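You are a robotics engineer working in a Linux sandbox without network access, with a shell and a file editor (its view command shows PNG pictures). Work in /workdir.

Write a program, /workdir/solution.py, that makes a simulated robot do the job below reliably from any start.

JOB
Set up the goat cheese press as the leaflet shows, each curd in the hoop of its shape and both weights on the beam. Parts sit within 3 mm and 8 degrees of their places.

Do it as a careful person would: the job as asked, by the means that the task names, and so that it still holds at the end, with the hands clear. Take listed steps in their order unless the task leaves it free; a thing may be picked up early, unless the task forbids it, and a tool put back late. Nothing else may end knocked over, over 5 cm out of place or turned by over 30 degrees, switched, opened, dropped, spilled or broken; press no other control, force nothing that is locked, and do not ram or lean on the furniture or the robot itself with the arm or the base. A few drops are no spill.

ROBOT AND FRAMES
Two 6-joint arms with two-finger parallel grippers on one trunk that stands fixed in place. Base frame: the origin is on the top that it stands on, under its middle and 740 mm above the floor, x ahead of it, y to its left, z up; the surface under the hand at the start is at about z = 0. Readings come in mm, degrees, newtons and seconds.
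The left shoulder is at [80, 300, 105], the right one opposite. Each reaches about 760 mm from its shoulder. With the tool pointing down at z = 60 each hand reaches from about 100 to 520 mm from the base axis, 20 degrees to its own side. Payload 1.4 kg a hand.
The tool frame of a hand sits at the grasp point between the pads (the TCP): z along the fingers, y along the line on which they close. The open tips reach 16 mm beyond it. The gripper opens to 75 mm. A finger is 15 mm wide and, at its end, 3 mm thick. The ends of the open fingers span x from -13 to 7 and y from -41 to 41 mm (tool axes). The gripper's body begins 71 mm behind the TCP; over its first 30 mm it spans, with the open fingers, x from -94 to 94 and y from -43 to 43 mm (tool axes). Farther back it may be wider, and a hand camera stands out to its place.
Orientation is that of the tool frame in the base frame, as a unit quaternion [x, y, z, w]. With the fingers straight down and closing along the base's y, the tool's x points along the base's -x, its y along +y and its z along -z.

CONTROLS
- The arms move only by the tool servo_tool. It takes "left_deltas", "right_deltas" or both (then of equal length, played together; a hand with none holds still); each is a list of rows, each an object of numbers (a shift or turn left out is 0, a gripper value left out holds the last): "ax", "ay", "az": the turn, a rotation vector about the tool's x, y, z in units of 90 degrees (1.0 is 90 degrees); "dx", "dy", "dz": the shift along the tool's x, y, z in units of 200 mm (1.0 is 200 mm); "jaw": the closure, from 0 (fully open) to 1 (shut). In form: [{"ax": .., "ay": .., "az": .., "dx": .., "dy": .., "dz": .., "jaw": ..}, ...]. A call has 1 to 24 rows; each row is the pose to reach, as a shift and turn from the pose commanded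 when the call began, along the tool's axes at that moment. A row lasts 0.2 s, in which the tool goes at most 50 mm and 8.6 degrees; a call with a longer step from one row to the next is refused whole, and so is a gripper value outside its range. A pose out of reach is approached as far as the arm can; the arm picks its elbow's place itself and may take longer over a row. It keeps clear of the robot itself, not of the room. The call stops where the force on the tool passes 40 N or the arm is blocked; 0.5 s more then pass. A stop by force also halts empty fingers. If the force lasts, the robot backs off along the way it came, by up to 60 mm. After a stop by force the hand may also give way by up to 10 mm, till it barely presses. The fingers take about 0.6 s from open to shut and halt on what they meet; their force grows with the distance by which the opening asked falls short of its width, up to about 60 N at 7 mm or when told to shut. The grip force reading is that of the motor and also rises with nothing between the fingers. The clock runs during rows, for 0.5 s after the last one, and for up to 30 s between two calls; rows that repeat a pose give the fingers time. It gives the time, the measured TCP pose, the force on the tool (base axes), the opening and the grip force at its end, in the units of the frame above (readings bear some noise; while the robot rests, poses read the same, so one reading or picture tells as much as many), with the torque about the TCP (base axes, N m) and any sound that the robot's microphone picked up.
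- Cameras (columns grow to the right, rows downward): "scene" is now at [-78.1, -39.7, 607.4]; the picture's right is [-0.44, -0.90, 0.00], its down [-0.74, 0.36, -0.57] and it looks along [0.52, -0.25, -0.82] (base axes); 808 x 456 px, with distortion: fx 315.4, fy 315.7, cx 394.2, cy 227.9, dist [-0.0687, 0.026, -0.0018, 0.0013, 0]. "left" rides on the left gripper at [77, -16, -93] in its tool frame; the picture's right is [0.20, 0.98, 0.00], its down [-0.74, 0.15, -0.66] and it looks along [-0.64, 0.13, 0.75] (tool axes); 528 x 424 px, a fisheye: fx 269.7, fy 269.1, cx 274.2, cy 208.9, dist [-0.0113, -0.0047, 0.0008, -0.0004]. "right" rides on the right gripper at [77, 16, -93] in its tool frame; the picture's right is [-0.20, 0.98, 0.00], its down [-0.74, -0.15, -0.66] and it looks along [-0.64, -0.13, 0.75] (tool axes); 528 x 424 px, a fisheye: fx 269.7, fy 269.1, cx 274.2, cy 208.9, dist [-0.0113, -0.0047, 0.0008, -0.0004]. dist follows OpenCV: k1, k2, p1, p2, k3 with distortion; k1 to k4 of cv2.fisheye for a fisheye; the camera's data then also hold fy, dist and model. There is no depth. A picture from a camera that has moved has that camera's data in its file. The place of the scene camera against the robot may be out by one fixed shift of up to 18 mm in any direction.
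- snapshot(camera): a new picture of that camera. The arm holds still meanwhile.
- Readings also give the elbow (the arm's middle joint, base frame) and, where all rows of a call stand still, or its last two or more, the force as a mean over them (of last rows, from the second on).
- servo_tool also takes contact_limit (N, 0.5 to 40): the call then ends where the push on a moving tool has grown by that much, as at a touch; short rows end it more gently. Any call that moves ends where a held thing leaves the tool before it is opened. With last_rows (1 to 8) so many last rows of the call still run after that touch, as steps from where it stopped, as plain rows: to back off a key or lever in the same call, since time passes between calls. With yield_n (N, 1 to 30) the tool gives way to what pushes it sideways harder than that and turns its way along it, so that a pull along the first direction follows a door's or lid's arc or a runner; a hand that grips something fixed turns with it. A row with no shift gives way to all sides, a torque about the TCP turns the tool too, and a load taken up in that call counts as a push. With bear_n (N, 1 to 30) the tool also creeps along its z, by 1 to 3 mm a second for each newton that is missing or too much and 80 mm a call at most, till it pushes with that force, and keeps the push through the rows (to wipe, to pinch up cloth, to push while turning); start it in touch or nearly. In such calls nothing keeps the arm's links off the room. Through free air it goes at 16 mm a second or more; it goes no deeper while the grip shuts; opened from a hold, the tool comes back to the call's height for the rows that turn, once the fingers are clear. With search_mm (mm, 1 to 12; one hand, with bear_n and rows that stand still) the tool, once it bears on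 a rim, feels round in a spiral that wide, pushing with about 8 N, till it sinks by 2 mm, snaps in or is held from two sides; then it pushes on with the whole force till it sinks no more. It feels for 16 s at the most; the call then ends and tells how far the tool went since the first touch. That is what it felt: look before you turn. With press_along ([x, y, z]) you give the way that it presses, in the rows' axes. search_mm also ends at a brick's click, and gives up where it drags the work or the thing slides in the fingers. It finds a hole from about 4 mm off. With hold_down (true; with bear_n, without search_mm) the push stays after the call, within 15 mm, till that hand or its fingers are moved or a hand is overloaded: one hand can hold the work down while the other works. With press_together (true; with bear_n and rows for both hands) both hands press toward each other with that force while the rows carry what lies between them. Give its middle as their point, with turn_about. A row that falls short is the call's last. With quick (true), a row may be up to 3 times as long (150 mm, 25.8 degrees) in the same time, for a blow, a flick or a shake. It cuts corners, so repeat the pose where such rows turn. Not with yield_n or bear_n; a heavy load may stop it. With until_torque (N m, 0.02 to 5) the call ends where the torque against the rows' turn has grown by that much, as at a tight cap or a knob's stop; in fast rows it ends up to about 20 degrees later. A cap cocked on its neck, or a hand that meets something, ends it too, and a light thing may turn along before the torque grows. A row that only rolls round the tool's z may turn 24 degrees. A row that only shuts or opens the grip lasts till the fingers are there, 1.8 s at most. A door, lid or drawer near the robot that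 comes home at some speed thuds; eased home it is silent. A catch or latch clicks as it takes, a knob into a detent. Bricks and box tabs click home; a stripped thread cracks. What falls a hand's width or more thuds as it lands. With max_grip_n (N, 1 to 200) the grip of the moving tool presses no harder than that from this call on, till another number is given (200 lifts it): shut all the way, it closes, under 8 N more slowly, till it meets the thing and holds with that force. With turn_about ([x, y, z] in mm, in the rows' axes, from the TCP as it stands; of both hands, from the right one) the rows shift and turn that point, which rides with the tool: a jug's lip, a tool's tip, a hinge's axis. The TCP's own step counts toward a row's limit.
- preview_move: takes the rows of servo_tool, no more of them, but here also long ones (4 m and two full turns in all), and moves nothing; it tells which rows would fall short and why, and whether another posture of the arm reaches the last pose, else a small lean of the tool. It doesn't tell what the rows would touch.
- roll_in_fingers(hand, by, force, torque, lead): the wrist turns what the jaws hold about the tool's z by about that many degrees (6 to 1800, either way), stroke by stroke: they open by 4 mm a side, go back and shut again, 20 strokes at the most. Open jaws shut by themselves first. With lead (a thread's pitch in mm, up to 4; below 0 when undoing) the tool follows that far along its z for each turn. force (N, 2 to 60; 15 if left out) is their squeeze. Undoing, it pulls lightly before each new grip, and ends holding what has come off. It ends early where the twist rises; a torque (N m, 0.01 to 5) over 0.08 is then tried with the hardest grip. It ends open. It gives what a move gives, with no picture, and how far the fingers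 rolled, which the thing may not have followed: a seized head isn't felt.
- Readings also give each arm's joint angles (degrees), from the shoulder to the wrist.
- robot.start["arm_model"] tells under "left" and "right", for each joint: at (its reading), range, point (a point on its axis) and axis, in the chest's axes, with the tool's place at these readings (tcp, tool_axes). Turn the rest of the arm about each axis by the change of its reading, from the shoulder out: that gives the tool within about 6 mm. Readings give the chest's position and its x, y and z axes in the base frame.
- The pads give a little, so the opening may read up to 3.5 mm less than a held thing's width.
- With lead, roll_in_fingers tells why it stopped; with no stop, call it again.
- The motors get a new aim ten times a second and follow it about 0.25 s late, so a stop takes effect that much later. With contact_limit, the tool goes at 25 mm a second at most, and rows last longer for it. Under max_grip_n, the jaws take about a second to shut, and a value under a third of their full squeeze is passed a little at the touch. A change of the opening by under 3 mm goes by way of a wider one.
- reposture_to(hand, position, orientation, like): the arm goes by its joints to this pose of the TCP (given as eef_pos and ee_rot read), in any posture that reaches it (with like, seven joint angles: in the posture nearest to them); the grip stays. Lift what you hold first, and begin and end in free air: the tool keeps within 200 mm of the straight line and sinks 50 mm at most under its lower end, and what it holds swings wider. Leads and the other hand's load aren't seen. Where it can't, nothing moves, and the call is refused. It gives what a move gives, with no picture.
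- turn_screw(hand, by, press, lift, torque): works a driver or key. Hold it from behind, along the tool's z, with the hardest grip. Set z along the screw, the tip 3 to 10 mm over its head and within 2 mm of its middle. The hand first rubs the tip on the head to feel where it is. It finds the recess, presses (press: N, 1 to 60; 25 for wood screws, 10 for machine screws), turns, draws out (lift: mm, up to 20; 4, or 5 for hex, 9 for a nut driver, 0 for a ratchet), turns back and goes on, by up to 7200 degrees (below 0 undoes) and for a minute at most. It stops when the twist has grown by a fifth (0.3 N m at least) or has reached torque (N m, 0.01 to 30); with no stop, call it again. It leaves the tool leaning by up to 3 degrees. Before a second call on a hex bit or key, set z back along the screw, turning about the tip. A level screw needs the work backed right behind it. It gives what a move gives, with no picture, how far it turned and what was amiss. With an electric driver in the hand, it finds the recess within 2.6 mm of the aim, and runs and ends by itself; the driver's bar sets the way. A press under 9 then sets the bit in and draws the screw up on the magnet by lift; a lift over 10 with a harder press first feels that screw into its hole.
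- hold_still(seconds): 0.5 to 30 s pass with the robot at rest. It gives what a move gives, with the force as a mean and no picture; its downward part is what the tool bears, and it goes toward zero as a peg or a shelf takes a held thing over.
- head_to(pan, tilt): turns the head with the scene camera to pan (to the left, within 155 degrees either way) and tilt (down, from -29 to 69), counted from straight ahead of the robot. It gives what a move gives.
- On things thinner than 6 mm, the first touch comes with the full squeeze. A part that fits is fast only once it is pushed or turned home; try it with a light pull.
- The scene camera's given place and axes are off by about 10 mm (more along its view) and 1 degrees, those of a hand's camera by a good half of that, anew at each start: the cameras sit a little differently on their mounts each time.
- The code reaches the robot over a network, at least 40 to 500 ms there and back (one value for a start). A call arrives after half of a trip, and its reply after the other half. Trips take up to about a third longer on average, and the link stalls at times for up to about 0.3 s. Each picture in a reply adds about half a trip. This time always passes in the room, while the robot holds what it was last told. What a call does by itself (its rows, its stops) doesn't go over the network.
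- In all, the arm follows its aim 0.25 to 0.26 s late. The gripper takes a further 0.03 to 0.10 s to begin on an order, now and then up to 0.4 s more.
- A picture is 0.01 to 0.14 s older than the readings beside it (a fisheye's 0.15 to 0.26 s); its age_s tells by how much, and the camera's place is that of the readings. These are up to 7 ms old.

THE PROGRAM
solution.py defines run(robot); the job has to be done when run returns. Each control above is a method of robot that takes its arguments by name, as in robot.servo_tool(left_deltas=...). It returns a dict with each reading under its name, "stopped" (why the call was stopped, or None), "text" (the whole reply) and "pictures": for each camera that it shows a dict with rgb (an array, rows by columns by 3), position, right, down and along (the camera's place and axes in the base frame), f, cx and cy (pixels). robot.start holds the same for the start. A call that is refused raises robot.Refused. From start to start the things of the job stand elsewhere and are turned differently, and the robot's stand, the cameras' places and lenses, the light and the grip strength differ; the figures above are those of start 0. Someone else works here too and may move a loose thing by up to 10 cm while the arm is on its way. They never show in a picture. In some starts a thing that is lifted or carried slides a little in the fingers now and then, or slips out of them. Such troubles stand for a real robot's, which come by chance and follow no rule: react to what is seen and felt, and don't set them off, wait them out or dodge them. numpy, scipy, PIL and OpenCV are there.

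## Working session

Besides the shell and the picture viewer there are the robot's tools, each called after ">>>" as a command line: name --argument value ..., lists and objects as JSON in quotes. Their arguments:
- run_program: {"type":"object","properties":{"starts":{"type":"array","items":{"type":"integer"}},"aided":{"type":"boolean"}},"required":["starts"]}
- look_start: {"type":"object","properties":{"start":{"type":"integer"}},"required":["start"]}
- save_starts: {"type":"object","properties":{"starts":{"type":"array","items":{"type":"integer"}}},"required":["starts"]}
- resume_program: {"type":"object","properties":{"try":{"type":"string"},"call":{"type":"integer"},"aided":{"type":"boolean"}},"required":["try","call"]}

Start 0 reads:
t: 0.0
left_eef_pos: [398.8, 297.7, 131.4]
left_ee_rot: [-0.001, 1.0, -0.002, 0.001]
left_force: [-0.7, -0.8, 0.2]
left_wrist_torque: [0.02, 0.0, -0.01]
left_opening: 75.0
left_gripper_force: 0.1
left_joint angles: [0.2, 25.0, 0.0, 72.5, 82.3, 89.8, 0.4]
left_elbow: [192.1, 300.5, 341.8]
right_eef_pos: [397.4, -298.2, 130.9]
right_ee_rot: [0.002, 1.0, 0.001, -0.001]
right_force: [0.3, 0.7, -0.3]
right_wrist_torque: [-0.01, -0.05, 0.01]
right_opening: 75.3
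right_gripper_force: 0.1
right_joint angles: [0.2, 24.9, 0.0, 72.8, 82.4, 89.9, 0.4]
right_elbow: [189.5, -300.6, 347.6]
chest position: [-0.0, -0.2, 104.7]
chest axes: [[1.0, 0.0, 0.0], [0.0, 1.0, 0.0], [0.0, 0.0, 1.0]]
head pan, tilt: [-25.9, 55.0]
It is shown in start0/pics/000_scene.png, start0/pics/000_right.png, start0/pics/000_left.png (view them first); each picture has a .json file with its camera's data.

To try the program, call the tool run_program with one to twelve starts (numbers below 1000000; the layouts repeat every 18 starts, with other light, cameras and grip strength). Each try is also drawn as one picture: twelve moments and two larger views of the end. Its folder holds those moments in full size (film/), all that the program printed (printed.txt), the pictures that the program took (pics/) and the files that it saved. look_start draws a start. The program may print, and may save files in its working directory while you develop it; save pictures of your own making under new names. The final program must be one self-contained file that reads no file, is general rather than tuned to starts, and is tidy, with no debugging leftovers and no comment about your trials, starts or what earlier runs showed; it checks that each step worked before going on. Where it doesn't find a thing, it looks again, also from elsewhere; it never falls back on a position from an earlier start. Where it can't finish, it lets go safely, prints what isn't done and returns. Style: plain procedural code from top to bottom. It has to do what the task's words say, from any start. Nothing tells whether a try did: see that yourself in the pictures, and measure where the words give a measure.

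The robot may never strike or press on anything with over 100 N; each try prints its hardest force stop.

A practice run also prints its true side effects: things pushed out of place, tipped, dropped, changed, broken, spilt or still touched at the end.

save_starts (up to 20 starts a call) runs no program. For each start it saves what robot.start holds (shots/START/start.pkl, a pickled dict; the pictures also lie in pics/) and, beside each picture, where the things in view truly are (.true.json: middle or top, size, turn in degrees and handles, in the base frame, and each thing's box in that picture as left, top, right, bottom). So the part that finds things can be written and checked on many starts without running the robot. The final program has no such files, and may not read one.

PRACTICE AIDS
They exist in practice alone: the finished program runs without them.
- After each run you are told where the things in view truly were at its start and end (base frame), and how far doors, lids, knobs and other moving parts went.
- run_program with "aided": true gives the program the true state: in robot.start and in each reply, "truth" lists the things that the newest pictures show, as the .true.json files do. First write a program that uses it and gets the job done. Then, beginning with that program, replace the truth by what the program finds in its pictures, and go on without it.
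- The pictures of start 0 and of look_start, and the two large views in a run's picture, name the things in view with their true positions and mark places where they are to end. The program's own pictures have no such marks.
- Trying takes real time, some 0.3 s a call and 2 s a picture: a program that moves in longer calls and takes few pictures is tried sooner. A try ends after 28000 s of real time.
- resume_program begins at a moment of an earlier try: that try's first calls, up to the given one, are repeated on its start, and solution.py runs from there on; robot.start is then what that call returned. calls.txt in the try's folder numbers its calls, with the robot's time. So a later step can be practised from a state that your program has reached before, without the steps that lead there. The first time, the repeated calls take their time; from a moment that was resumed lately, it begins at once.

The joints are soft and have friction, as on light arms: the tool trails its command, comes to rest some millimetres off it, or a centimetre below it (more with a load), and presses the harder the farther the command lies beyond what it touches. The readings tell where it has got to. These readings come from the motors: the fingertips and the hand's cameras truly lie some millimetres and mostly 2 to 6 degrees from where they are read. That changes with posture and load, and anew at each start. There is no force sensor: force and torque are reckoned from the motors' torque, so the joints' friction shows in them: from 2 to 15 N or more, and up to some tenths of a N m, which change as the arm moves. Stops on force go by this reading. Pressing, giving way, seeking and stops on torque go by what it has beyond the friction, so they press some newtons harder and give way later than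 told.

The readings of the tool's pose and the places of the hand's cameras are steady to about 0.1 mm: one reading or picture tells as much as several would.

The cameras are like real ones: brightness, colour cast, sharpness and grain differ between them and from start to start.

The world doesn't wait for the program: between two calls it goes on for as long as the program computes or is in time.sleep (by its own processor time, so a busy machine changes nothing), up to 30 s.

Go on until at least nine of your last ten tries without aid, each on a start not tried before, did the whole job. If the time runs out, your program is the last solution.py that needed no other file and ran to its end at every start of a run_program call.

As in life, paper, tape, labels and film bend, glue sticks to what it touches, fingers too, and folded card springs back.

```bash
cd /workdir; ls -laR . | head -50; cat start0/pics/*.json
```

```text
.:
total 16
drwxr-xr-x  4 agent agent 4096 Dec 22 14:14 .
drwxr-xr-x 22 root  root  4096 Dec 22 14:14 ..
drwxr-xr-x  2 agent agent 4096 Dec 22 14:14 pics
drwxr-xr-x  3 agent agent 4096 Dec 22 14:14 start0

./pics:
total 8
drwxr-xr-x 2 agent agent 4096 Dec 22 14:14 .
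drwxr-xr-x 4 agent agent 4096 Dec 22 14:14 ..

./start0:
total 12
drwxr-xr-x 3 agent agent 4096 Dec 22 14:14 .
drwxr-xr-x 4 agent agent 4096 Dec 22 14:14 ..
drwxr-xr-x 2 agent agent 4096 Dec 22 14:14 pics

./start0/pics:
total 1008
drwxr-xr-x 2 agent agent   4096 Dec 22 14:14 .
drwxr-xr-x 3 agent agent   4096 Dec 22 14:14 ..
-rw-r--r-- 1 agent agent    274 Jan  1  1970 000_left.json
-rw-r--r-- 1 agent agent 260124 Jan  1  1970 000_left.png
-rw-r--r-- 1 agent agent    275 Jan  1  1970 000_right.json
-rw-r--r-- 1 agent agent 274372 Jan  1  1970 000_right.png
-rw-r--r-- 1 agent agent    271 Jan  1  1970 000_scene.json
-rw-r--r-- 1 agent agent 472652 Jan  1  1970 000_scene.png
{"position": [321.2, 281.7, 224.4], "right": [-0.2053, 0.9787, -0.0031], "down": [0.7368, 0.1567, 0.6576], "along": [0.6441, 0.1328, -0.7533], "f": 269.7, "cx": 274.2, "cy": 208.9, "fy": 269.1, "dist": [-0.0113, -0.0047, 0.0008, -0.0004], "model": "fisheye", "age_s": 0.218}{"position": [320.0, -282.2, 224.7], "right": [0.2057, 0.9786, 0.0018], "down": [0.7399, -0.1568, 0.6543], "along": [0.6405, -0.1333, -0.7563], "f": 269.7, "cx": 274.2, "cy": 208.9, "fy": 269.1, "dist": [-0.0113, -0.0047, 0.0008, -0.0004], "model": "fisheye", "age_s": 0.211}{"position": [-78.1, -39.7, 607.4], "right": [-0.4364, -0.8998, 0.0], "down": [-0.7374, 0.3576, -0.573], "along": [0.5156, -0.25, -0.8195], "f": 315.4, "cx": 394.2, "cy": 227.9, "fy": 315.7, "dist": [-0.0687, 0.026, -0.0018, 0.0013, 0], "model": "radial", "age_s": 0.029}
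```

View /workdir/start0/pics/000_scene.png

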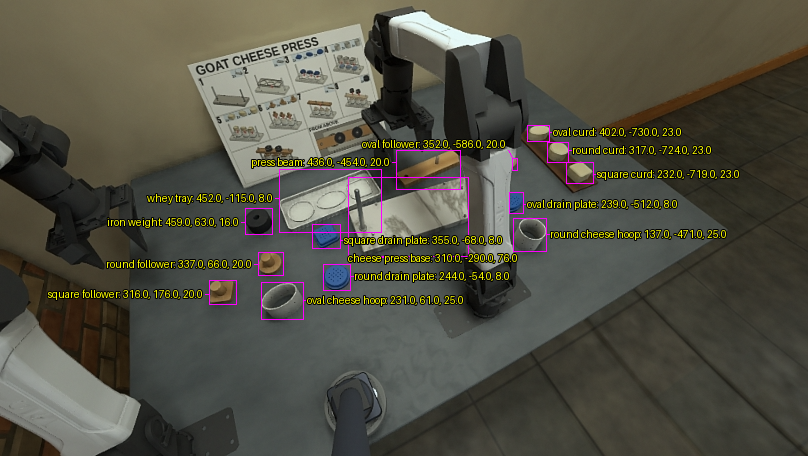

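View /workdir/start0/pics/000_right.png

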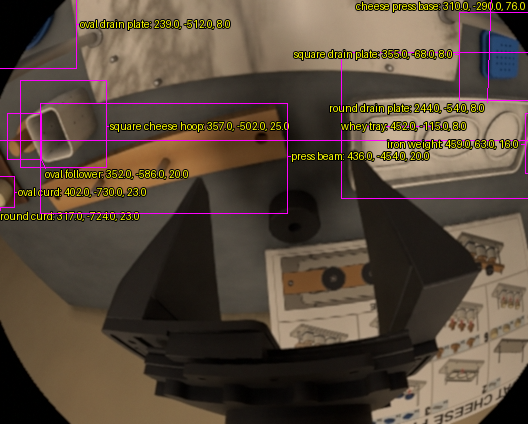

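View /workdir/start0/pics/000_left.png

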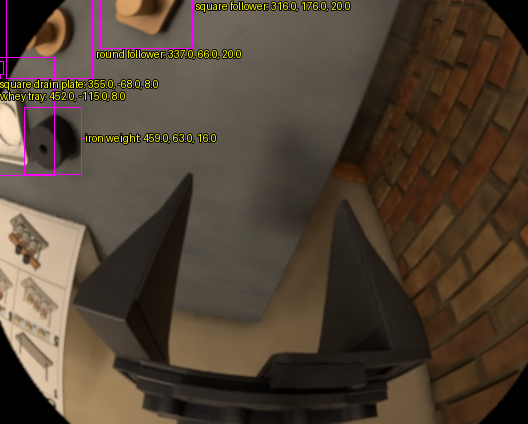

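>>> save_starts --starts '[0,1,2,3,4,5,6,7,8,9,10,11,12,13,14,15,16,17]'

```text
shots/0: start.pkl, pics/000_scene.true.json, pics/000_right.true.json, pics/000_left.true.json
shots/1: start.pkl, pics/000_scene.true.json, pics/000_right.true.json, pics/000_left.true.json
shots/2: start.pkl, pics/000_scene.true.json, pics/000_right.true.json, pics/000_left.true.json
shots/3: start.pkl, pics/000_scene.true.json, pics/000_right.true.json, pics/000_left.true.json
shots/4: start.pkl, pics/000_scene.true.json, pics/000_right.true.json, pics/000_left.true.json
shots/5: start.pkl, pics/000_scene.true.json, pics/000_right.true.json, pics/000_left.true.json
shots/6: start.pkl, pics/000_scene.true.json, pics/000_right.true.json, pics/000_left.true.json
shots/7: start.pkl, pics/000_scene.true.json, pics/000_right.true.json, pics/000_left.true.json
shots/8: start.pkl, pics/000_scene.true.json, pics/000_right.true.json, pics/000_left.true.json
shots/9: start.pkl, pics/000_scene.true.json, pics/000_right.true.json, pics/000_left.true.json
shots/10: start.pkl, pics/000_scene.true.json, pics/000_right.true.json, pics/000_left.true.json
shots/11: start.pkl, pics/000_scene.true.json, pics/000_right.true.json, pics/000_left.true.json
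shots/12: start.pkl, pics/000_scene.true.json, pics/000_right.true.json, pics/000_left.true.json
shots/13: start.pkl, pics/000_scene.true.json, pics/000_right.true.json, pics/000_left.true.json
shots/14: start.pkl, pics/000_scene.true.json, pics/000_right.true.json, pics/000_left.true.json
shots/15: start.pkl, pics/000_scene.true.json, pics/000_right.true.json, pics/000_left.true.json
shots/16: start.pkl, pics/000_scene.true.json, pics/000_right.true.json, pics/000_left.true.json
shots/17: start.pkl, pics/000_scene.true.json, pics/000_right.true.json, pics/000_left.true.json
```

>>> look_start --start 1

```text
t: 0.0
left_eef_pos: [398.4, 297.9, 134.1]
left_ee_rot: [-0.002, 1.0, -0.002, 0.0]
left_force: [0.1, 0.1, 0.3]
left_wrist_torque: [0.01, 0.0, 0.02]
left_opening: 75.0
left_gripper_force: 0.0
left_joint angles: [0.2, 25.0, 0.0, 71.8, 83.1, 89.8, 0.4]
left_elbow: [191.8, 299.8, 344.0]
right_eef_pos: [159.4, -539.4, 131.7]
right_ee_rot: [0.003, 1.0, -0.003, 0.0]
right_force: [0.1, -1.0, 0.1]
right_wrist_torque: [0.0, 0.01, -0.01]
right_opening: 75.1
right_gripper_force: 0.0
right_joint angles: [-59.0, 1.2, 0.0, 101.9, 76.6, 90.2, -58.7]
right_elbow: [73.1, -322.4, 370.3]
chest position: [0.0, -0.0, 104.9]
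chest axes: [[1.0, 0.0, 0.0], [0.0, 1.0, 0.0], [0.0, 0.0, 1.0]]
head pan, tilt: [-21.6, 55.6]
pictures: runs/002_start1/pics/000_scene.png, runs/002_start1/pics/000_right.png, runs/002_start1/pics/000_left.png
```

```bash
cd /workdir; ls -R shots/0 runs; cat shots/0/pics/000_scene.true.json; python3 -c "
import pickle
d=pickle.load(open('shots/0/start.pkl','rb'))
for k,v in d.items():
    if k=='pictures':
        for c,p in v.items(): print(c,{a:(b if a!='rgb' else b.shape) for a,b in p.items()})
    else: print(k,v)
"; nproc; free -g; python3 -V; pip list 2>/dev/null
```

```text
runs:
002_start1

runs/002_start1:
pics

runs/002_start1/pics:
000_left.json
000_left.png
000_right.json
000_right.png
000_scene.json
000_scene.png

shots/0:
pics
start.pkl

shots/0/pics:
000_left.json
000_left.png
000_left.true.json
000_right.json
000_right.png
000_right.true.json
000_scene.json
000_scene.png
000_scene.true.json
{"time_s": 0.0, "things": [{"name": "cheese press base", "centre": [310.0, -290.0, 76.0], "size": [316.0, 120.0, 152.0], "yaw": -96.0, "tilt": 0, "foot_top_z": [0.0, 152.0], "box": [348, 177, 468, 256]}, {"name": "whey tray", "centre": [452.0, -115.0, 8.0], "size": [241.0, 100.0, 15.0], "yaw": -89.0, "tilt": 0, "foot_top_z": [0.0, 15.0], "box": [279, 169, 381, 232]}, {"name": "round drain plate", "centre": [244.0, -54.0, 8.0], "size": [57.0, 57.0, 15.0], "yaw": -67.0, "tilt": 0, "foot_top_z": [0.0, 15.0], "box": [323, 264, 350, 290]}, {"name": "round cheese hoop", "centre": [137.0, -471.0, 25.0], "size": [57.0, 57.0, 50.0], "yaw": -114.0, "tilt": 0, "foot_top_z": [0.0, 50.0], "box": [513, 218, 546, 251]}, {"name": "round curd", "centre": [317.0, -724.0, 23.0], "size": [49.0, 49.0, 30.0], "yaw": -87.0, "tilt": 0, "foot_top_z": [8.0, 38.0], "box": [547, 142, 568, 162]},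 {"name": "round follower", "centre": [337.0, 66.0, 20.0], "size": [49.0, 49.0, 40.0], "yaw": -71.0, "tilt": 0, "foot_top_z": [0.0, 40.0], "box": [258, 252, 283, 275]}, {"name": "oval drain plate", "centre": [239.0, -512.0, 8.0], "size": [70.0, 45.0, 15.0], "yaw": -73.0, "tilt": 0, "foot_top_z": [0.0, 15.0], "box": [509, 192, 523, 213]}, {"name": "oval cheese hoop", "centre": [231.0, 61.0, 25.0], "size": [70.0, 45.0, 50.0], "yaw": -82.0, "tilt": 0, "foot_top_z": [0.0, 50.0], "box": [261, 282, 303, 319]}, {"name": "oval curd", "centre": [402.0, -730.0, 23.0], "size": [61.0, 37.0, 30.0], "yaw": -103.0, "tilt": 0, "foot_top_z": [8.0, 38.0], "box": [527, 125, 549, 141]}, {"name": "oval follower", "centre": [352.0, -586.0, 20.0], "size": [62.0, 37.0, 40.0], "yaw": -73.0, "tilt": 0, "foot_top_z": [0.0, 40.0], "box": [512, 158, 517, 170]}, {"name": "square drain plate", "centre": [355.0, -68.0, 8.0], "size": [52.0, 52.0, 15.0], "yaw": -84.0, "tilt": 0, "foot_top_z": [0.0, 15.0], "box": [312, 224, 340, 248]}, {"name": "square cheese hoop", "centre": [357.0, -502.0, 25.0], "size": [52.0, 52.0, 50.0], "yaw": -96.0, "tilt": 0, "foot_top_z": [0.0, 50.0]}, {"name": "square curd", "centre": [232.0, -719.0, 23.0], "size": [44.0, 44.0, 30.0], "yaw": -90.0, "tilt": 0, "foot_top_z": [8.0, 38.0], "box": [566, 162, 593, 183]}, {"name": "square follower", "centre": [316.0, 176.0, 20.0], "size": [44.0, 44.0, 40.0], "yaw": -109.0, "tilt": 0, "foot_top_z": [0.0, 40.0], "box": [209, 280, 236, 304]}, {"name": "press beam", "centre": [436.0, -454.0, 20.0], "size": [316.0, 48.0, 40.0], "yaw": -87.0, "tilt": 0, "foot_top_z": [0.0, 40.0], "box": [396, 150, 460, 189]}, {"name": "iron weight", "centre": [459.0, 63.0, 16.0], "size": [55.0, 55.0, 31.0], "yaw": -102.0, "tilt": 0, "foot_top_z": [0.0, 31.0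], "box": [245, 208, 272, 234]}]}stopped None
text t: 0.0
left_eef_pos: [398.8, 297.7, 131.4]
left_ee_rot: [-0.001, 1.0, -0.002, 0.001]
left_force: [-0.7, -0.8, 0.2]
left_wrist_torque: [0.02, 0.0, -0.01]
left_opening: 75.0
left_gripper_force: 0.1
left_joint angles: [0.2, 25.0, 0.0, 72.5, 82.3, 89.8, 0.4]
left_elbow: [192.1, 300.5, 341.8]
right_eef_pos: [397.4, -298.2, 130.9]
right_ee_rot: [0.002, 1.0, 0.001, -0.001]
right_force: [0.3, 0.7, -0.3]
right_wrist_torque: [-0.01, -0.05, 0.01]
right_opening: 75.3
right_gripper_force: 0.1
right_joint angles: [0.2, 24.9, 0.0, 72.8, 82.4, 89.9, 0.4]
right_elbow: [189.5, -300.6, 347.6]
chest position: [-0.0, -0.2, 104.7]
chest axes: [[1.0, 0.0, 0.0], [0.0, 1.0, 0.0], [0.0, 0.0, 1.0]]
head pan, tilt: [-25.9, 55.0]
t 0.0
left_eef_pos [398.8, 297.7, 131.4]
left_ee_rot [-0.001, 1.0, -0.002, 0.001]
left_force [-0.7, -0.8, 0.2]
left_wrist_torque [0.02, 0.0, -0.01]
left_opening 75.0
left_gripper_force 0.1
left_joint angles [0.2, 25.0, 0.0, 72.5, 82.3, 89.8, 0.4]
left_elbow [192.1, 300.5, 341.8]
right_eef_pos [397.4, -298.2, 130.9]
right_ee_rot [0.002, 1.0, 0.001, -0.001]
right_force [0.3, 0.7, -0.3]
right_wrist_torque [-0.01, -0.05, 0.01]
right_opening 75.3
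right_gripper_force 0.1
right_joint angles [0.2, 24.9, 0.0, 72.8, 82.4, 89.9, 0.4]
right_elbow [189.5, -300.6, 347.6]
chest position [-0.0, -0.2, 104.7]
chest axes [[1.0, 0.0, 0.0], [0.0, 1.0, 0.0], [0.0, 0.0, 1.0]]
head pan, tilt [-25.9, 55.0]
scene {'position': array([-78.1, -39.7, 607.4]), 'right': array([-0.4364, -0.8998,  0.    ]), 'down': array([-0.7374,  0.3576, -0.573 ]), 'along': array([ 0.5156, -0.25  , -0.8195]), 'f': 315.4, 'cx': 394.2, 'cy': 227.9, 'fy': 315.7, 'dist': array([-0.0687,  0.026 , -0.0018,  0.0013,  0.    ]), 'model': 'radial', 'age_s': 0.029, 'rgb': (456, 808, 3)}
right {'position': array([ 320. , -282.2,  224.7]), 'right': array([0.2057, 0.9786, 0.0018]), 'down': array([ 0.7399, -0.1568,  0.6543]), 'along': array([ 0.6405, -0.1333, -0.7563]), 'f': 269.7, 'cx': 274.2, 'cy': 208.9, 'fy': 269.1, 'dist': array([-0.0113, -0.0047,  0.0008, -0.0004]), 'model': 'fisheye', 'age_s': 0.211, 'rgb': (424, 528, 3)}
left {'position': array([321.2, 281.7, 224.4]), 'right': array([-0.2053,  0.9787, -0.0031]), 'down': array([0.7368, 0.1567, 0.6576]), 'along': array([ 0.6441,  0.1328, -0.7533]), 'f': 269.7, 'cx': 274.2, 'cy': 208.9, 'fy': 269.1, 'dist': array([-0.0113, -0.0047,  0.0008, -0.0004]), 'model': 'fisheye', 'age_s': 0.218, 'rgb': (424, 528, 3)}
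arm_model {'left': {'at': [0.24, 24.98, 0.0, 72.54, 82.33, 89.82, 0.37], 'range': [[-148.0, 173.0], [-88.0, 118.0], [0.0, 0.0], [2.0, 175.0], [-88.0, 88.0], [2.0, 178.0], [-118.0, 118.0]], 'point': [[60.0, 300.0, -40.9], [80.0, 299.9, 0.0], [80.0, 299.9, 0.0], [191.5, 299.4, 239.3], [442.2, 298.4, 266.7], [481.9, 298.3, 192.9], [442.5, 298.3, 157.4]], 'axis': [[0.0, 0.0, -1.0], [0.0041, 1.0, 0.0], [0.0, 0.0, 0.0], [0.0041, 1.0, 0.0], [0.0041, 1.0, 0.0], [1.0, -0.0041, 0.0026], [-0.0025, 0.0032, 1.0]], 'slides': [False, False, False, False, False, False, False], 'tcp': [398.8, 297.8, 26.3], 'tool_axes': [[-1.0, -0.0023, -0.0025], [-0.0023, 1.0, -0.0032], [0.0025, -0.0032, -1.0]]}, 'right': {'at': [0.21, 24.9, 0.0, 72.79, 82.44, 89.88, 0.39], 'range': [[-148.0, 173.0], [-88.0, 118.0], [0.0, 0.0], [2.0, 175.0], [-88.0, 88.0], [2.0, 178.0], [-118.0, 118.0]], 'point': [[60.0, -300.0, -40.9], [80.0, -299.9, 0.0], [80.0, -299.9, 0.0], [191.1, -299.5, 239.5], [442.0, -298.6, 266.2], [481.3, -298.4, 192.1], [441.7, -298.5, 156.9]], 'axis': [[0.0, 0.0, 1.0], [-0.0037, 1.0, 0.0], [0.0, 0.0, 0.0], [-0.0037, 1.0, 0.0], [-0.0037, 1.0, 0.0], [-1.0, -0.0037, 0.0022], [-0.0022, 0.0021, -1.0]], 'slides': [False, False, False, False, False, False, False], 'tcp': [397.4, -298.1, 26.0], 'tool_axes': [[-1.0, 0.0031, 0.0022], [0.0031, 1.0, 0.0021], [-0.0022, 0.0021, -1.0]]}}
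2
               total        used        free      shared  buff/cache   available
Mem:               3           0           3           0           0           3
Swap:              0           0           0
Python 3.13.15
```

View /workdir/runs/002_start1/pics/000_scene.png

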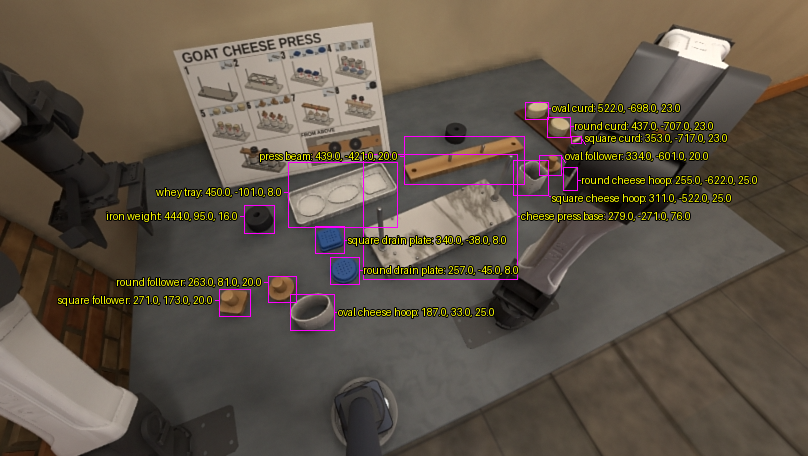

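```bash
cd /workdir; mkdir -p v; python3 -c "
import cv2,numpy as np,json,scipy
print(cv2.__version__,np.__version__,scipy.__version__)
for k in range(3):
    ims=[cv2.imread(f'shots/{i}/pics/000_scene.png') for i in range(k*6,k*6+6)]
    cv2.imwrite(f'v/m{k}.png',np.vstack([np.hstack(ims[j*2:j*2+2]) for j in range(3)]))
im=cv2.imread('shots/1/pics/000_scene.png')[10:200,160:410]
cv2.imwrite('v/leaf.png',cv2.resize(im,None,fx=5,fy=5,interpolation=cv2.INTER_CUBIC))
from collections import defaultdict
T=defaultdict(list)
for i in range(18):
    seen={}
    for c in ['scene','right','left']:
        for t in json.load(open(f'shots/{i}/pics/000_{c}.true.json'))['things']:
            seen[(t['name'],tuple(t['centre']))]=t
    for (n,_),t in seen.items(): T[n].append((i,t['centre'],t['size'],t['yaw']))
for n,v in T.items():
    print(n)
    for x in v: print('   ',x)
"
```

```text
4.12.0 2.3.5 1.16.1
cheese press base
    (0, [310.0, -290.0, 76.0], [316.0, 120.0, 152.0], -96.0)
    (1, [279.0, -271.0, 76.0], [316.0, 120.0, 152.0], -85.0)
    (2, [317.0, -296.0, 76.0], [316.0, 120.0, 152.0], -90.0)
    (3, [308.0, -272.0, 76.0], [316.0, 120.0, 152.0], -92.0)
    (4, [280.0, -291.0, 76.0], [316.0, 120.0, 152.0], -84.0)
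    (5, [235.0, -276.0, 76.0], [316.0, 120.0, 152.0], -77.0)
    (6, [266.0, -283.0, 76.0], [316.0, 120.0, 152.0], -86.0)
    (7, [279.0, -285.0, 76.0], [316.0, 120.0, 152.0], -101.0)
    (8, [269.0, -282.0, 76.0], [316.0, 120.0, 152.0], -100.0)
    (9, [301.0, -296.0, 76.0], [316.0, 120.0, 152.0], -92.0)
    (10, [255.0, -268.0, 76.0], [316.0, 120.0, 152.0], -92.0)
    (11, [282.0, -281.0, 76.0], [316.0, 120.0, 152.0], -94.0)
    (12, [259.0, -285.0, 76.0], [316.0, 120.0, 152.0], -94.0)
    (13, [275.0, -288.0, 76.0], [316.0, 120.0, 152.0], -83.0)
    (14, [289.0, -292.0, 76.0], [316.0, 120.0, 152.0], -88.0)
    (15, [271.0, -282.0, 76.0], [316.0, 120.0, 152.0], -76.0)
    (16, [312.0, -269.0, 76.0], [316.0, 120.0, 152.0], -92.0)
    (17, [282.0, -291.0, 76.0], [316.0, 120.0, 152.0], -82.0)
whey tray
    (0, [452.0, -115.0, 8.0], [241.0, 100.0, 15.0], -89.0)
    (1, [450.0, -101.0, 8.0], [241.0, 100.0, 15.0], -87.0)
    (2, [455.0, -119.0, 8.0], [241.0, 100.0, 15.0], -93.0)
    (3, [456.0, -132.0, 8.0], [241.0, 100.0, 15.0], -97.0)
    (4, [465.0, -113.0, 8.0], [241.0, 100.0, 15.0], -88.0)
    (5, [430.0, -152.0, 8.0], [241.0, 100.0, 15.0], -95.0)
    (6, [451.0, -84.0, 8.0], [241.0, 100.0, 15.0], -87.0)
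    (7, [458.0, -166.0, 8.0], [241.0, 100.0, 15.0], -92.0)
    (8, [461.0, -130.0, 8.0], [241.0, 100.0, 15.0], -99.0)
    (9, [453.0, -115.0, 8.0], [241.0, 100.0, 15.0], -89.0)
    (10, [481.0, -98.0, 8.0], [241.0, 100.0, 15.0], -82.0)
    (11, [464.0, -98.0, 8.0], [241.0, 100.0, 15.0], -98.0)
    (12, [481.0, -99.0, 8.0], [241.0, 100.0, 15.0], -89.0)
    (13, [459.0, -128.0, 8.0], [241.0, 100.0, 15.0], -86.0)
    (14, [502.0, -136.0, 8.0], [241.0, 100.0, 15.0], -87.0)
    (15, [461.0, -165.0, 8.0], [241.0, 100.0, 15.0], -80.0)
    (16, [447.0, -96.0, 8.0], [241.0, 100.0, 15.0], -90.0)
    (17, [453.0, -115.0, 8.0], [241.0, 100.0, 15.0], -89.0)
round drain plate
    (0, [244.0, -54.0, 8.0], [57.0, 57.0, 15.0], -67.0)
    (1, [257.0, -45.0, 8.0], [57.0, 57.0, 15.0], -85.0)
    (2, [159.0, -110.0, 8.0], [57.0, 57.0, 15.0], -97.0)
    (3, [177.0, -150.0, 8.0], [57.0, 57.0, 15.0], -58.0)
    (4, [237.0, -60.0, 8.0], [57.0, 57.0, 15.0], -85.0)
    (5, [212.0, -60.0, 8.0], [57.0, 57.0, 15.0], -86.0)
    (6, [186.0, -48.0, 8.0], [57.0, 57.0, 15.0], -77.0)
    (7, [218.0, -62.0, 8.0], [57.0, 57.0, 15.0], -94.0)
    (8, [176.0, -45.0, 8.0], [57.0, 57.0, 15.0], -49.0)
    (9, [237.0, -85.0, 8.0], [57.0, 57.0, 15.0], -74.0)
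    (10, [247.0, -52.0, 8.0], [57.0, 57.0, 15.0], -87.0)
    (11, [241.0, -56.0, 8.0], [57.0, 57.0, 15.0], -97.0)
    (12, [153.0, -54.0, 8.0], [57.0, 57.0, 15.0], -52.0)
    (13, [228.0, -63.0, 8.0], [57.0, 57.0, 15.0], -90.0)
    (14, [161.0, -44.0, 8.0], [57.0, 57.0, 15.0], -114.0)
    (15, [249.0, -54.0, 8.0], [57.0, 57.0, 15.0], -106.0)
    (16, [217.0, -57.0, 8.0], [57.0, 57.0, 15.0], -87.0)
    (17, [150.0, -102.0, 8.0], [57.0, 57.0, 15.0], -100.0)
round cheese hoop
    (0, [137.0, -471.0, 25.0], [57.0, 57.0, 50.0], -114.0)
    (1, [255.0, -622.0, 25.0], [57.0, 57.0, 50.0], -103.0)
    (2, [199.0, -617.0, 25.0], [57.0, 57.0, 50.0], -51.0)
    (3, [183.0, -558.0, 25.0], [57.0, 57.0, 50.0], -97.0)
    (4, [193.0, -632.0, 25.0], [57.0, 57.0, 50.0], -66.0)
    (5, [196.0, -599.0, 25.0], [57.0, 57.0, 50.0], -81.0)
    (6, [150.0, -607.0, 25.0], [57.0, 57.0, 50.0], -106.0)
    (7, [200.0, -628.0, 25.0], [57.0, 57.0, 50.0], -87.0)
    (8, [238.0, -599.0, 25.0], [57.0, 57.0, 50.0], -91.0)
    (9, [195.0, -604.0, 25.0], [57.0, 57.0, 50.0], -97.0)
    (10, [246.0, -622.0, 25.0], [57.0, 57.0, 50.0], -88.0)
    (11, [336.0, -519.0, 25.0], [57.0, 57.0, 50.0], -88.0)
    (12, [176.0, -612.0, 25.0], [57.0, 57.0, 50.0], -73.0)
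    (13, [256.0, -614.0, 25.0], [57.0, 57.0, 50.0], -95.0)
    (14, [277.0, -593.0, 25.0], [57.0, 57.0, 50.0], -96.0)
    (15, [177.0, -552.0, 25.0], [57.0, 57.0, 50.0], -99.0)
    (16, [142.0, -543.0, 25.0], [57.0, 57.0, 50.0], -121.0)
    (17, [274.0, -597.0, 25.0], [57.0, 57.0, 50.0], -72.0)
round curd
    (0, [317.0, -724.0, 23.0], [49.0, 49.0, 30.0], -87.0)
    (1, [437.0, -707.0, 23.0], [49.0, 49.0, 30.0], -77.0)
    (3, [305.0, -734.0, 23.0], [49.0, 49.0, 30.0], -75.0)
    (4, [436.0, -726.0, 23.0], [49.0, 49.0, 30.0], -78.0)
    (5, [207.0, -708.0, 23.0], [49.0, 49.0, 30.0], -76.0)
    (6, [379.0, -727.0, 23.0], [49.0, 49.0, 30.0], -88.0)
    (7, [428.0, -733.0, 23.0], [49.0, 49.0, 30.0], -69.0)
    (8, [329.0, -733.0, 23.0], [49.0, 49.0, 30.0], -62.0)
    (9, [284.0, -734.0, 23.0], [49.0, 49.0, 30.0], -93.0)
    (10, [272.0, -720.0, 23.0], [49.0, 49.0, 30.0], -85.0)
    (11, [367.0, -730.0, 23.0], [49.0, 49.0, 30.0], -70.0)
    (12, [280.0, -727.0, 23.0], [49.0, 49.0, 30.0], -84.0)
    (13, [371.0, -730.0, 23.0], [49.0, 49.0, 30.0], -93.0)
    (14, [308.0, -745.0, 23.0], [49.0, 49.0, 30.0], -79.0)
    (15, [302.0, -745.0, 23.0], [49.0, 49.0, 30.0], -109.0)
    (16, [344.0, -726.0, 23.0], [49.0, 49.0, 30.0], -84.0)
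    (17, [278.0, -750.0, 23.0], [49.0, 49.0, 30.0], -66.0)
round follower
    (0, [337.0, 66.0, 20.0], [49.0, 49.0, 40.0], -71.0)
    (1, [263.0, 81.0, 20.0], [49.0, 49.0, 40.0], -96.0)
    (2, [265.0, 51.0, 20.0], [49.0, 49.0, 40.0], -90.0)
    (3, [346.0, 34.0, 20.0], [49.0, 49.0, 40.0], -103.0)
    (4, [348.0, 51.0, 20.0], [49.0, 49.0, 40.0], -58.0)
    (5, [236.0, 32.0, 20.0], [49.0, 49.0, 40.0], -69.0)
    (6, [348.0, 35.0, 20.0], [49.0, 49.0, 40.0], -83.0)
    (7, [243.0, 58.0, 20.0], [49.0, 49.0, 40.0], -90.0)
    (8, [355.0, 47.0, 20.0], [49.0, 49.0, 40.0], -74.0)
    (9, [351.0, 53.0, 20.0], [49.0, 49.0, 40.0], -82.0)
    (10, [354.0, 70.0, 20.0], [49.0, 49.0, 40.0], -110.0)
    (11, [343.0, 15.0, 20.0], [49.0, 49.0, 40.0], -114.0)
    (12, [272.0, 28.0, 20.0], [49.0, 49.0, 40.0], -94.0)
    (13, [236.0, 21.0, 20.0], [49.0, 49.0, 40.0], -50.0)
    (14, [326.0, 32.0, 20.0], [49.0, 49.0, 40.0], -86.0)
    (15, [247.0, 33.0, 20.0], [49.0, 49.0, 40.0], -56.0)
    (16, [342.0, 46.0, 20.0], [49.0, 49.0, 40.0], -108.0)
    (17, [336.0, 45.0, 20.0], [49.0, 49.0, 40.0], -81.0)
oval drain plate
    (0, [239.0, -512.0, 8.0], [70.0, 45.0, 15.0], -73.0)
    (1, [161.0, -508.0, 8.0], [70.0, 45.0, 15.0], -79.0)
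    (2, [187.0, -435.0, 8.0], [70.0, 45.0, 15.0], -78.0)
    (3, [163.0, -464.0, 8.0], [70.0, 45.0, 15.0], -79.0)
    (4, [257.0, -508.0, 8.0], [70.0, 45.0, 15.0], -98.0)
    (5, [120.0, -527.0, 8.0], [70.0, 45.0, 15.0], -83.0)
    (6, [224.0, -505.0, 8.0], [70.0, 45.0, 15.0], -95.0)
    (7, [252.0, -512.0, 8.0], [70.0, 45.0, 15.0], -80.0)
    (8, [213.0, -508.0, 8.0], [70.0, 45.0, 15.0], -110.0)
    (9, [157.0, -496.0, 8.0], [70.0, 45.0, 15.0], -90.0)
    (10, [232.0, -505.0, 8.0], [70.0, 45.0, 15.0], -84.0)
    (11, [153.0, -451.0, 8.0], [70.0, 45.0, 15.0], -115.0)
    (12, [223.0, -516.0, 8.0], [70.0, 45.0, 15.0], -91.0)
    (13, [145.0, -410.0, 8.0], [70.0, 45.0, 15.0], -88.0)
    (14, [173.0, -466.0, 8.0], [70.0, 45.0, 15.0], -114.0)
    (15, [262.0, -511.0, 8.0], [70.0, 45.0, 15.0], -115.0)
    (16, [158.0, -449.0, 8.0], [70.0, 45.0, 15.0], -103.0)
    (17, [187.0, -538.0, 8.0], [70.0, 45.0, 15.0], -99.0)
oval cheese hoop
    (0, [231.0, 61.0, 25.0], [70.0, 45.0, 50.0], -82.0)
    (1, [187.0, 33.0, 25.0], [70.0, 45.0, 50.0], -88.0)
    (2, [176.0, 62.0, 25.0], [70.0, 45.0, 50.0], -108.0)
    (3, [231.0, 56.0, 25.0], [70.0, 45.0, 50.0], -127.0)
    (4, [152.0, -48.0, 25.0], [70.0, 45.0, 50.0], -108.0)
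    (5, [122.0, 6.0, 25.0], [70.0, 45.0, 50.0], -73.0)
    (6, [263.0, 51.0, 25.0], [70.0, 45.0, 50.0], -128.0)
    (7, [165.0, 41.0, 25.0], [70.0, 45.0, 50.0], -101.0)
    (8, [255.0, 61.0, 25.0], [70.0, 45.0, 50.0], -85.0)
    (9, [183.0, 70.0, 25.0], [70.0, 45.0, 50.0], -79.0)
    (10, [149.0, -26.0, 25.0], [70.0, 45.0, 50.0], -99.0)
    (11, [269.0, 38.0, 25.0], [70.0, 45.0, 50.0], -90.0)
    (12, [167.0, 49.0, 25.0], [70.0, 45.0, 50.0], -91.0)
    (13, [138.0, 13.0, 25.0], [70.0, 45.0, 50.0], -84.0)
    (14, [230.0, 60.0, 25.0], [70.0, 45.0, 50.0], -128.0)
    (15, [146.0, 12.0, 25.0], [70.0, 45.0, 50.0], -65.0)
    (16, [243.0, 46.0, 25.0], [70.0, 45.0, 50.0], -109.0)
    (17, [162.0, 23.0, 25.0], [70.0, 45.0, 50.0], -69.0)
oval curd
    (0, [402.0, -730.0, 23.0], [61.0, 37.0, 30.0], -103.0)
    (1, [522.0, -698.0, 23.0], [61.0, 37.0, 30.0], -93.0)
    (2, [497.0, -751.0, 23.0], [61.0, 37.0, 30.0], -111.0)
    (3, [389.0, -722.0, 23.0], [61.0, 37.0, 30.0], -91.0)
    (4, [521.0, -719.0, 23.0], [61.0, 37.0, 30.0], -94.0)
    (5, [291.0, -697.0, 23.0], [61.0, 37.0, 30.0], -92.0)
    (6, [463.0, -735.0, 23.0], [61.0, 37.0, 30.0], -104.0)
    (7, [510.0, -711.0, 23.0], [61.0, 37.0, 30.0], -85.0)
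    (8, [408.0, -703.0, 23.0], [61.0, 37.0, 30.0], -78.0)
    (9, [367.0, -750.0, 23.0], [61.0, 37.0, 30.0], -109.0)
    (10, [357.0, -723.0, 23.0], [61.0, 37.0, 30.0], -101.0)
    (11, [450.0, -711.0, 23.0], [61.0, 37.0, 30.0], -86.0)
    (12, [365.0, -729.0, 23.0], [61.0, 37.0, 30.0], -100.0)
    (13, [454.0, -744.0, 23.0], [61.0, 37.0, 30.0], -109.0)
    (14, [393.0, -739.0, 23.0], [61.0, 37.0, 30.0], -95.0)
    (15, [378.0, -782.0, 23.0], [61.0, 37.0, 30.0], -125.0)
    (16, [429.0, -728.0, 23.0], [61.0, 37.0, 30.0], -100.0)
    (17, [359.0, -725.0, 23.0], [61.0, 37.0, 30.0], -82.0)
oval follower
    (0, [352.0, -586.0, 20.0], [62.0, 37.0, 40.0], -73.0)
    (1, [334.0, -601.0, 20.0], [62.0, 37.0, 40.0], -99.0)
    (2, [325.0, -608.0, 20.0], [62.0, 37.0, 40.0], -82.0)
    (3, [256.0, -590.0, 20.0], [62.0, 37.0, 40.0], -103.0)
    (4, [331.0, -612.0, 20.0], [62.0, 37.0, 40.0], -98.0)
    (5, [313.0, -597.0, 20.0], [62.0, 37.0, 40.0], -77.0)
    (6, [346.0, -617.0, 20.0], [62.0, 37.0, 40.0], -79.0)
    (7, [335.0, -608.0, 20.0], [62.0, 37.0, 40.0], -97.0)
    (8, [305.0, -597.0, 20.0], [62.0, 37.0, 40.0], -93.0)
    (9, [353.0, -602.0, 20.0], [62.0, 37.0, 40.0], -114.0)
    (10, [344.0, -584.0, 20.0], [62.0, 37.0, 40.0], -87.0)
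    (11, [290.0, -604.0, 20.0], [62.0, 37.0, 40.0], -102.0)
    (12, [323.0, -609.0, 20.0], [62.0, 37.0, 40.0], -92.0)
    (13, [257.0, -530.0, 20.0], [62.0, 37.0, 40.0], -86.0)
    (14, [350.0, -593.0, 20.0], [62.0, 37.0, 40.0], -94.0)
    (15, [350.0, -600.0, 20.0], [62.0, 37.0, 40.0], -95.0)
    (16, [328.0, -584.0, 20.0], [62.0, 37.0, 40.0], -97.0)
    (17, [371.0, -601.0, 20.0], [62.0, 37.0, 40.0], -87.0)
square drain plate
    (0, [355.0, -68.0, 8.0], [52.0, 52.0, 15.0], -84.0)
    (1, [340.0, -38.0, 8.0], [52.0, 52.0, 15.0], -90.0)
    (2, [337.0, -60.0, 8.0], [52.0, 52.0, 15.0], -91.0)
    (3, [347.0, -53.0, 8.0], [52.0, 52.0, 15.0], -82.0)
    (4, [355.0, -56.0, 8.0], [52.0, 52.0, 15.0], -79.0)
    (5, [300.0, -55.0, 8.0], [52.0, 52.0, 15.0], -99.0)
    (6, [343.0, -57.0, 8.0], [52.0, 52.0, 15.0], -85.0)
    (7, [356.0, -46.0, 8.0], [52.0, 52.0, 15.0], -88.0)
    (8, [342.0, -40.0, 8.0], [52.0, 52.0, 15.0], -86.0)
    (9, [346.0, -44.0, 8.0], [52.0, 52.0, 15.0], -78.0)
    (10, [356.0, -51.0, 8.0], [52.0, 52.0, 15.0], -108.0)
    (11, [353.0, -66.0, 8.0], [52.0, 52.0, 15.0], -88.0)
    (12, [345.0, -49.0, 8.0], [52.0, 52.0, 15.0], -85.0)
    (13, [353.0, -60.0, 8.0], [52.0, 52.0, 15.0], -74.0)
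    (14, [355.0, -68.0, 8.0], [52.0, 52.0, 15.0], -102.0)
    (15, [341.0, -41.0, 8.0], [52.0, 52.0, 15.0], -83.0)
    (16, [339.0, -41.0, 8.0], [52.0, 52.0, 15.0], -86.0)
    (17, [346.0, -49.0, 8.0], [52.0, 52.0, 15.0], -92.0)
square cheese hoop
    (0, [357.0, -502.0, 25.0], [52.0, 52.0, 50.0], -96.0)
    (1, [311.0, -522.0, 25.0], [52.0, 52.0, 50.0], -82.0)
    (2, [330.0, -511.0, 25.0], [52.0, 52.0, 50.0], -76.0)
    (3, [341.0, -501.0, 25.0], [52.0, 52.0, 50.0], -70.0)
    (4, [340.0, -516.0, 25.0], [52.0, 52.0, 50.0], -61.0)
    (5, [237.0, -513.0, 25.0], [52.0, 52.0, 50.0], -73.0)
    (6, [355.0, -488.0, 25.0], [52.0, 52.0, 50.0], -85.0)
    (7, [328.0, -511.0, 25.0], [52.0, 52.0, 50.0], -86.0)
    (8, [328.0, -502.0, 25.0], [52.0, 52.0, 50.0], -87.0)
    (9, [274.0, -511.0, 25.0], [52.0, 52.0, 50.0], -97.0)
    (10, [330.0, -507.0, 25.0], [52.0, 52.0, 50.0], -99.0)
    (11, [239.0, -508.0, 25.0], [52.0, 52.0, 50.0], -123.0)
    (12, [327.0, -517.0, 25.0], [52.0, 52.0, 50.0], -95.0)
    (13, [345.0, -494.0, 25.0], [52.0, 52.0, 50.0], -88.0)
    (14, [274.0, -511.0, 25.0], [52.0, 52.0, 50.0], -72.0)
    (15, [360.0, -502.0, 25.0], [52.0, 52.0, 50.0], -90.0)
    (16, [285.0, -480.0, 25.0], [52.0, 52.0, 50.0], -89.0)
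    (17, [377.0, -515.0, 25.0], [52.0, 52.0, 50.0], -113.0)
square curd
    (0, [232.0, -719.0, 23.0], [44.0, 44.0, 30.0], -90.0)
    (1, [353.0, -717.0, 23.0], [44.0, 44.0, 30.0], -80.0)
    (3, [221.0, -745.0, 23.0], [44.0, 44.0, 30.0], -78.0)
    (4, [351.0, -733.0, 23.0], [44.0, 44.0, 30.0], -81.0)
    (5, [123.0, -718.0, 23.0], [44.0, 44.0, 30.0], -79.0)
    (6, [294.0, -720.0, 23.0], [44.0, 44.0, 30.0], -91.0)
    (8, [250.0, -764.0, 23.0], [44.0, 44.0, 30.0], -65.0)
    (9, [200.0, -719.0, 23.0], [44.0, 44.0, 30.0], -96.0)
    (10, [187.0, -717.0, 23.0], [44.0, 44.0, 30.0], -88.0)
    (11, [284.0, -748.0, 23.0], [44.0, 44.0, 30.0], -73.0)
    (12, [195.0, -726.0, 23.0], [44.0, 44.0, 30.0], -87.0)
    (13, [287.0, -715.0, 23.0], [44.0, 44.0, 30.0], -96.0)
    (14, [223.0, -750.0, 23.0], [44.0, 44.0, 30.0], -82.0)
    (15, [225.0, -708.0, 23.0], [44.0, 44.0, 30.0], -112.0)
    (16, [259.0, -724.0, 23.0], [44.0, 44.0, 30.0], -87.0)
    (17, [197.0, -774.0, 23.0], [44.0, 44.0, 30.0], -69.0)
square follower
    (0, [316.0, 176.0, 20.0], [44.0, 44.0, 40.0], -109.0)
    (1, [271.0, 173.0, 20.0], [44.0, 44.0, 40.0], -118.0)
    (2, [369.0, 117.0, 20.0], [44.0, 44.0, 40.0], -88.0)
    (3, [355.0, 154.0, 20.0], [44.0, 44.0, 40.0], -106.0)
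    (4, [360.0, 131.0, 20.0], [44.0, 44.0, 40.0], -80.0)
    (5, [305.0, 133.0, 20.0], [44.0, 44.0, 40.0], -114.0)
    (6, [319.0, 147.0, 20.0], [44.0, 44.0, 40.0], -63.0)
    (7, [306.0, 152.0, 20.0], [44.0, 44.0, 40.0], -114.0)
    (8, [295.0, 181.0, 20.0], [44.0, 44.0, 40.0], -57.0)
    (9, [375.0, 134.0, 20.0], [44.0, 44.0, 40.0], -57.0)
    (10, [383.0, 163.0, 20.0], [44.0, 44.0, 40.0], -85.0)
    (11, [343.0, 109.0, 20.0], [44.0, 44.0, 40.0], -56.0)
    (12, [227.0, 152.0, 20.0], [44.0, 44.0, 40.0], -84.0)
    (13, [353.0, 123.0, 20.0], [44.0, 44.0, 40.0], -113.0)
    (14, [422.0, 63.0, 20.0], [44.0, 44.0, 40.0], -56.0)
    (15, [345.0, 114.0, 20.0], [44.0, 44.0, 40.0], -64.0)
    (16, [311.0, 173.0, 20.0], [44.0, 44.0, 40.0], -81.0)
    (17, [292.0, 180.0, 20.0], [44.0, 44.0, 40.0], -65.0)
press beam
    (0, [436.0, -454.0, 20.0], [316.0, 48.0, 40.0], -87.0)
    (1, [439.0, -421.0, 20.0], [316.0, 48.0, 40.0], -92.0)
    (2, [443.0, -437.0, 20.0], [316.0, 48.0, 40.0], -84.0)
    (3, [453.0, -485.0, 20.0], [316.0, 48.0, 40.0], -81.0)
    (4, [431.0, -456.0, 20.0], [316.0, 48.0, 40.0], -94.0)
    (5, [407.0, -467.0, 20.0], [316.0, 48.0, 40.0], -88.0)
    (6, [440.0, -422.0, 20.0], [316.0, 48.0, 40.0], -85.0)
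    (7, [423.0, -477.0, 20.0], [316.0, 48.0, 40.0], -90.0)
    (8, [442.0, -459.0, 20.0], [316.0, 48.0, 40.0], -95.0)
    (9, [476.0, -418.0, 20.0], [316.0, 48.0, 40.0], -93.0)
    (10, [440.0, -427.0, 20.0], [316.0, 48.0, 40.0], -87.0)
    (11, [480.0, -461.0, 20.0], [316.0, 48.0, 40.0], -90.0)
    (12, [445.0, -415.0, 20.0], [316.0, 48.0, 40.0], -98.0)
    (13, [463.0, -449.0, 20.0], [316.0, 48.0, 40.0], -95.0)
    (14, [442.0, -436.0, 20.0], [316.0, 48.0, 40.0], -84.0)
    (15, [430.0, -469.0, 20.0], [316.0, 48.0, 40.0], -89.0)
    (16, [460.0, -457.0, 20.0], [316.0, 48.0, 40.0], -85.0)
    (17, [468.0, -467.0, 20.0], [316.0, 48.0, 40.0], -95.0)
iron weight
    (0, [459.0, 63.0, 16.0], [55.0, 55.0, 31.0], -102.0)
    (1, [444.0, 95.0, 16.0], [55.0, 55.0, 31.0], -56.0)
    (2, [467.0, 111.0, 16.0], [55.0, 55.0, 31.0], -104.0)
    (2, [560.0, -409.0, 16.0], [55.0, 55.0, 31.0], -114.0)
    (3, [441.0, 96.0, 16.0], [55.0, 55.0, 31.0], -72.0)
    (4, [458.0, 93.0, 16.0], [55.0, 55.0, 31.0], -77.0)
    (5, [423.0, 82.0, 16.0], [55.0, 55.0, 31.0], -120.0)
    (6, [434.0, 95.0, 16.0], [55.0, 55.0, 31.0], -99.0)
    (7, [468.0, 59.0, 16.0], [55.0, 55.0, 31.0], -76.0)
    (7, [532.0, -455.0, 16.0], [55.0, 55.0, 31.0], -122.0)
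    (8, [521.0, 72.0, 16.0], [55.0, 55.0, 31.0], -86.0)
    (9, [472.0, 90.0, 16.0], [55.0, 55.0, 31.0], -65.0)
    (10, [518.0, 87.0, 16.0], [55.0, 55.0, 31.0], -119.0)
    (11, [442.0, 121.0, 16.0], [55.0, 55.0, 31.0], -80.0)
    (12, [461.0, 77.0, 16.0], [55.0, 55.0, 31.0], -61.0)
    (13, [478.0, 67.0, 16.0], [55.0, 55.0, 31.0], -67.0)
    (14, [528.0, 75.0, 16.0], [55.0, 55.0, 31.0], -80.0)
    (15, [436.0, 51.0, 16.0], [55.0, 55.0, 31.0], -86.0)
    (16, [450.0, 109.0, 16.0], [55.0, 55.0, 31.0], -56.0)
    (17, [477.0, 63.0, 16.0], [55.0, 55.0, 31.0], -87.0)
curd board
    (2, [414.0, -734.0, 4.0], [85.0, 250.0, 8.0], -102.0)
```

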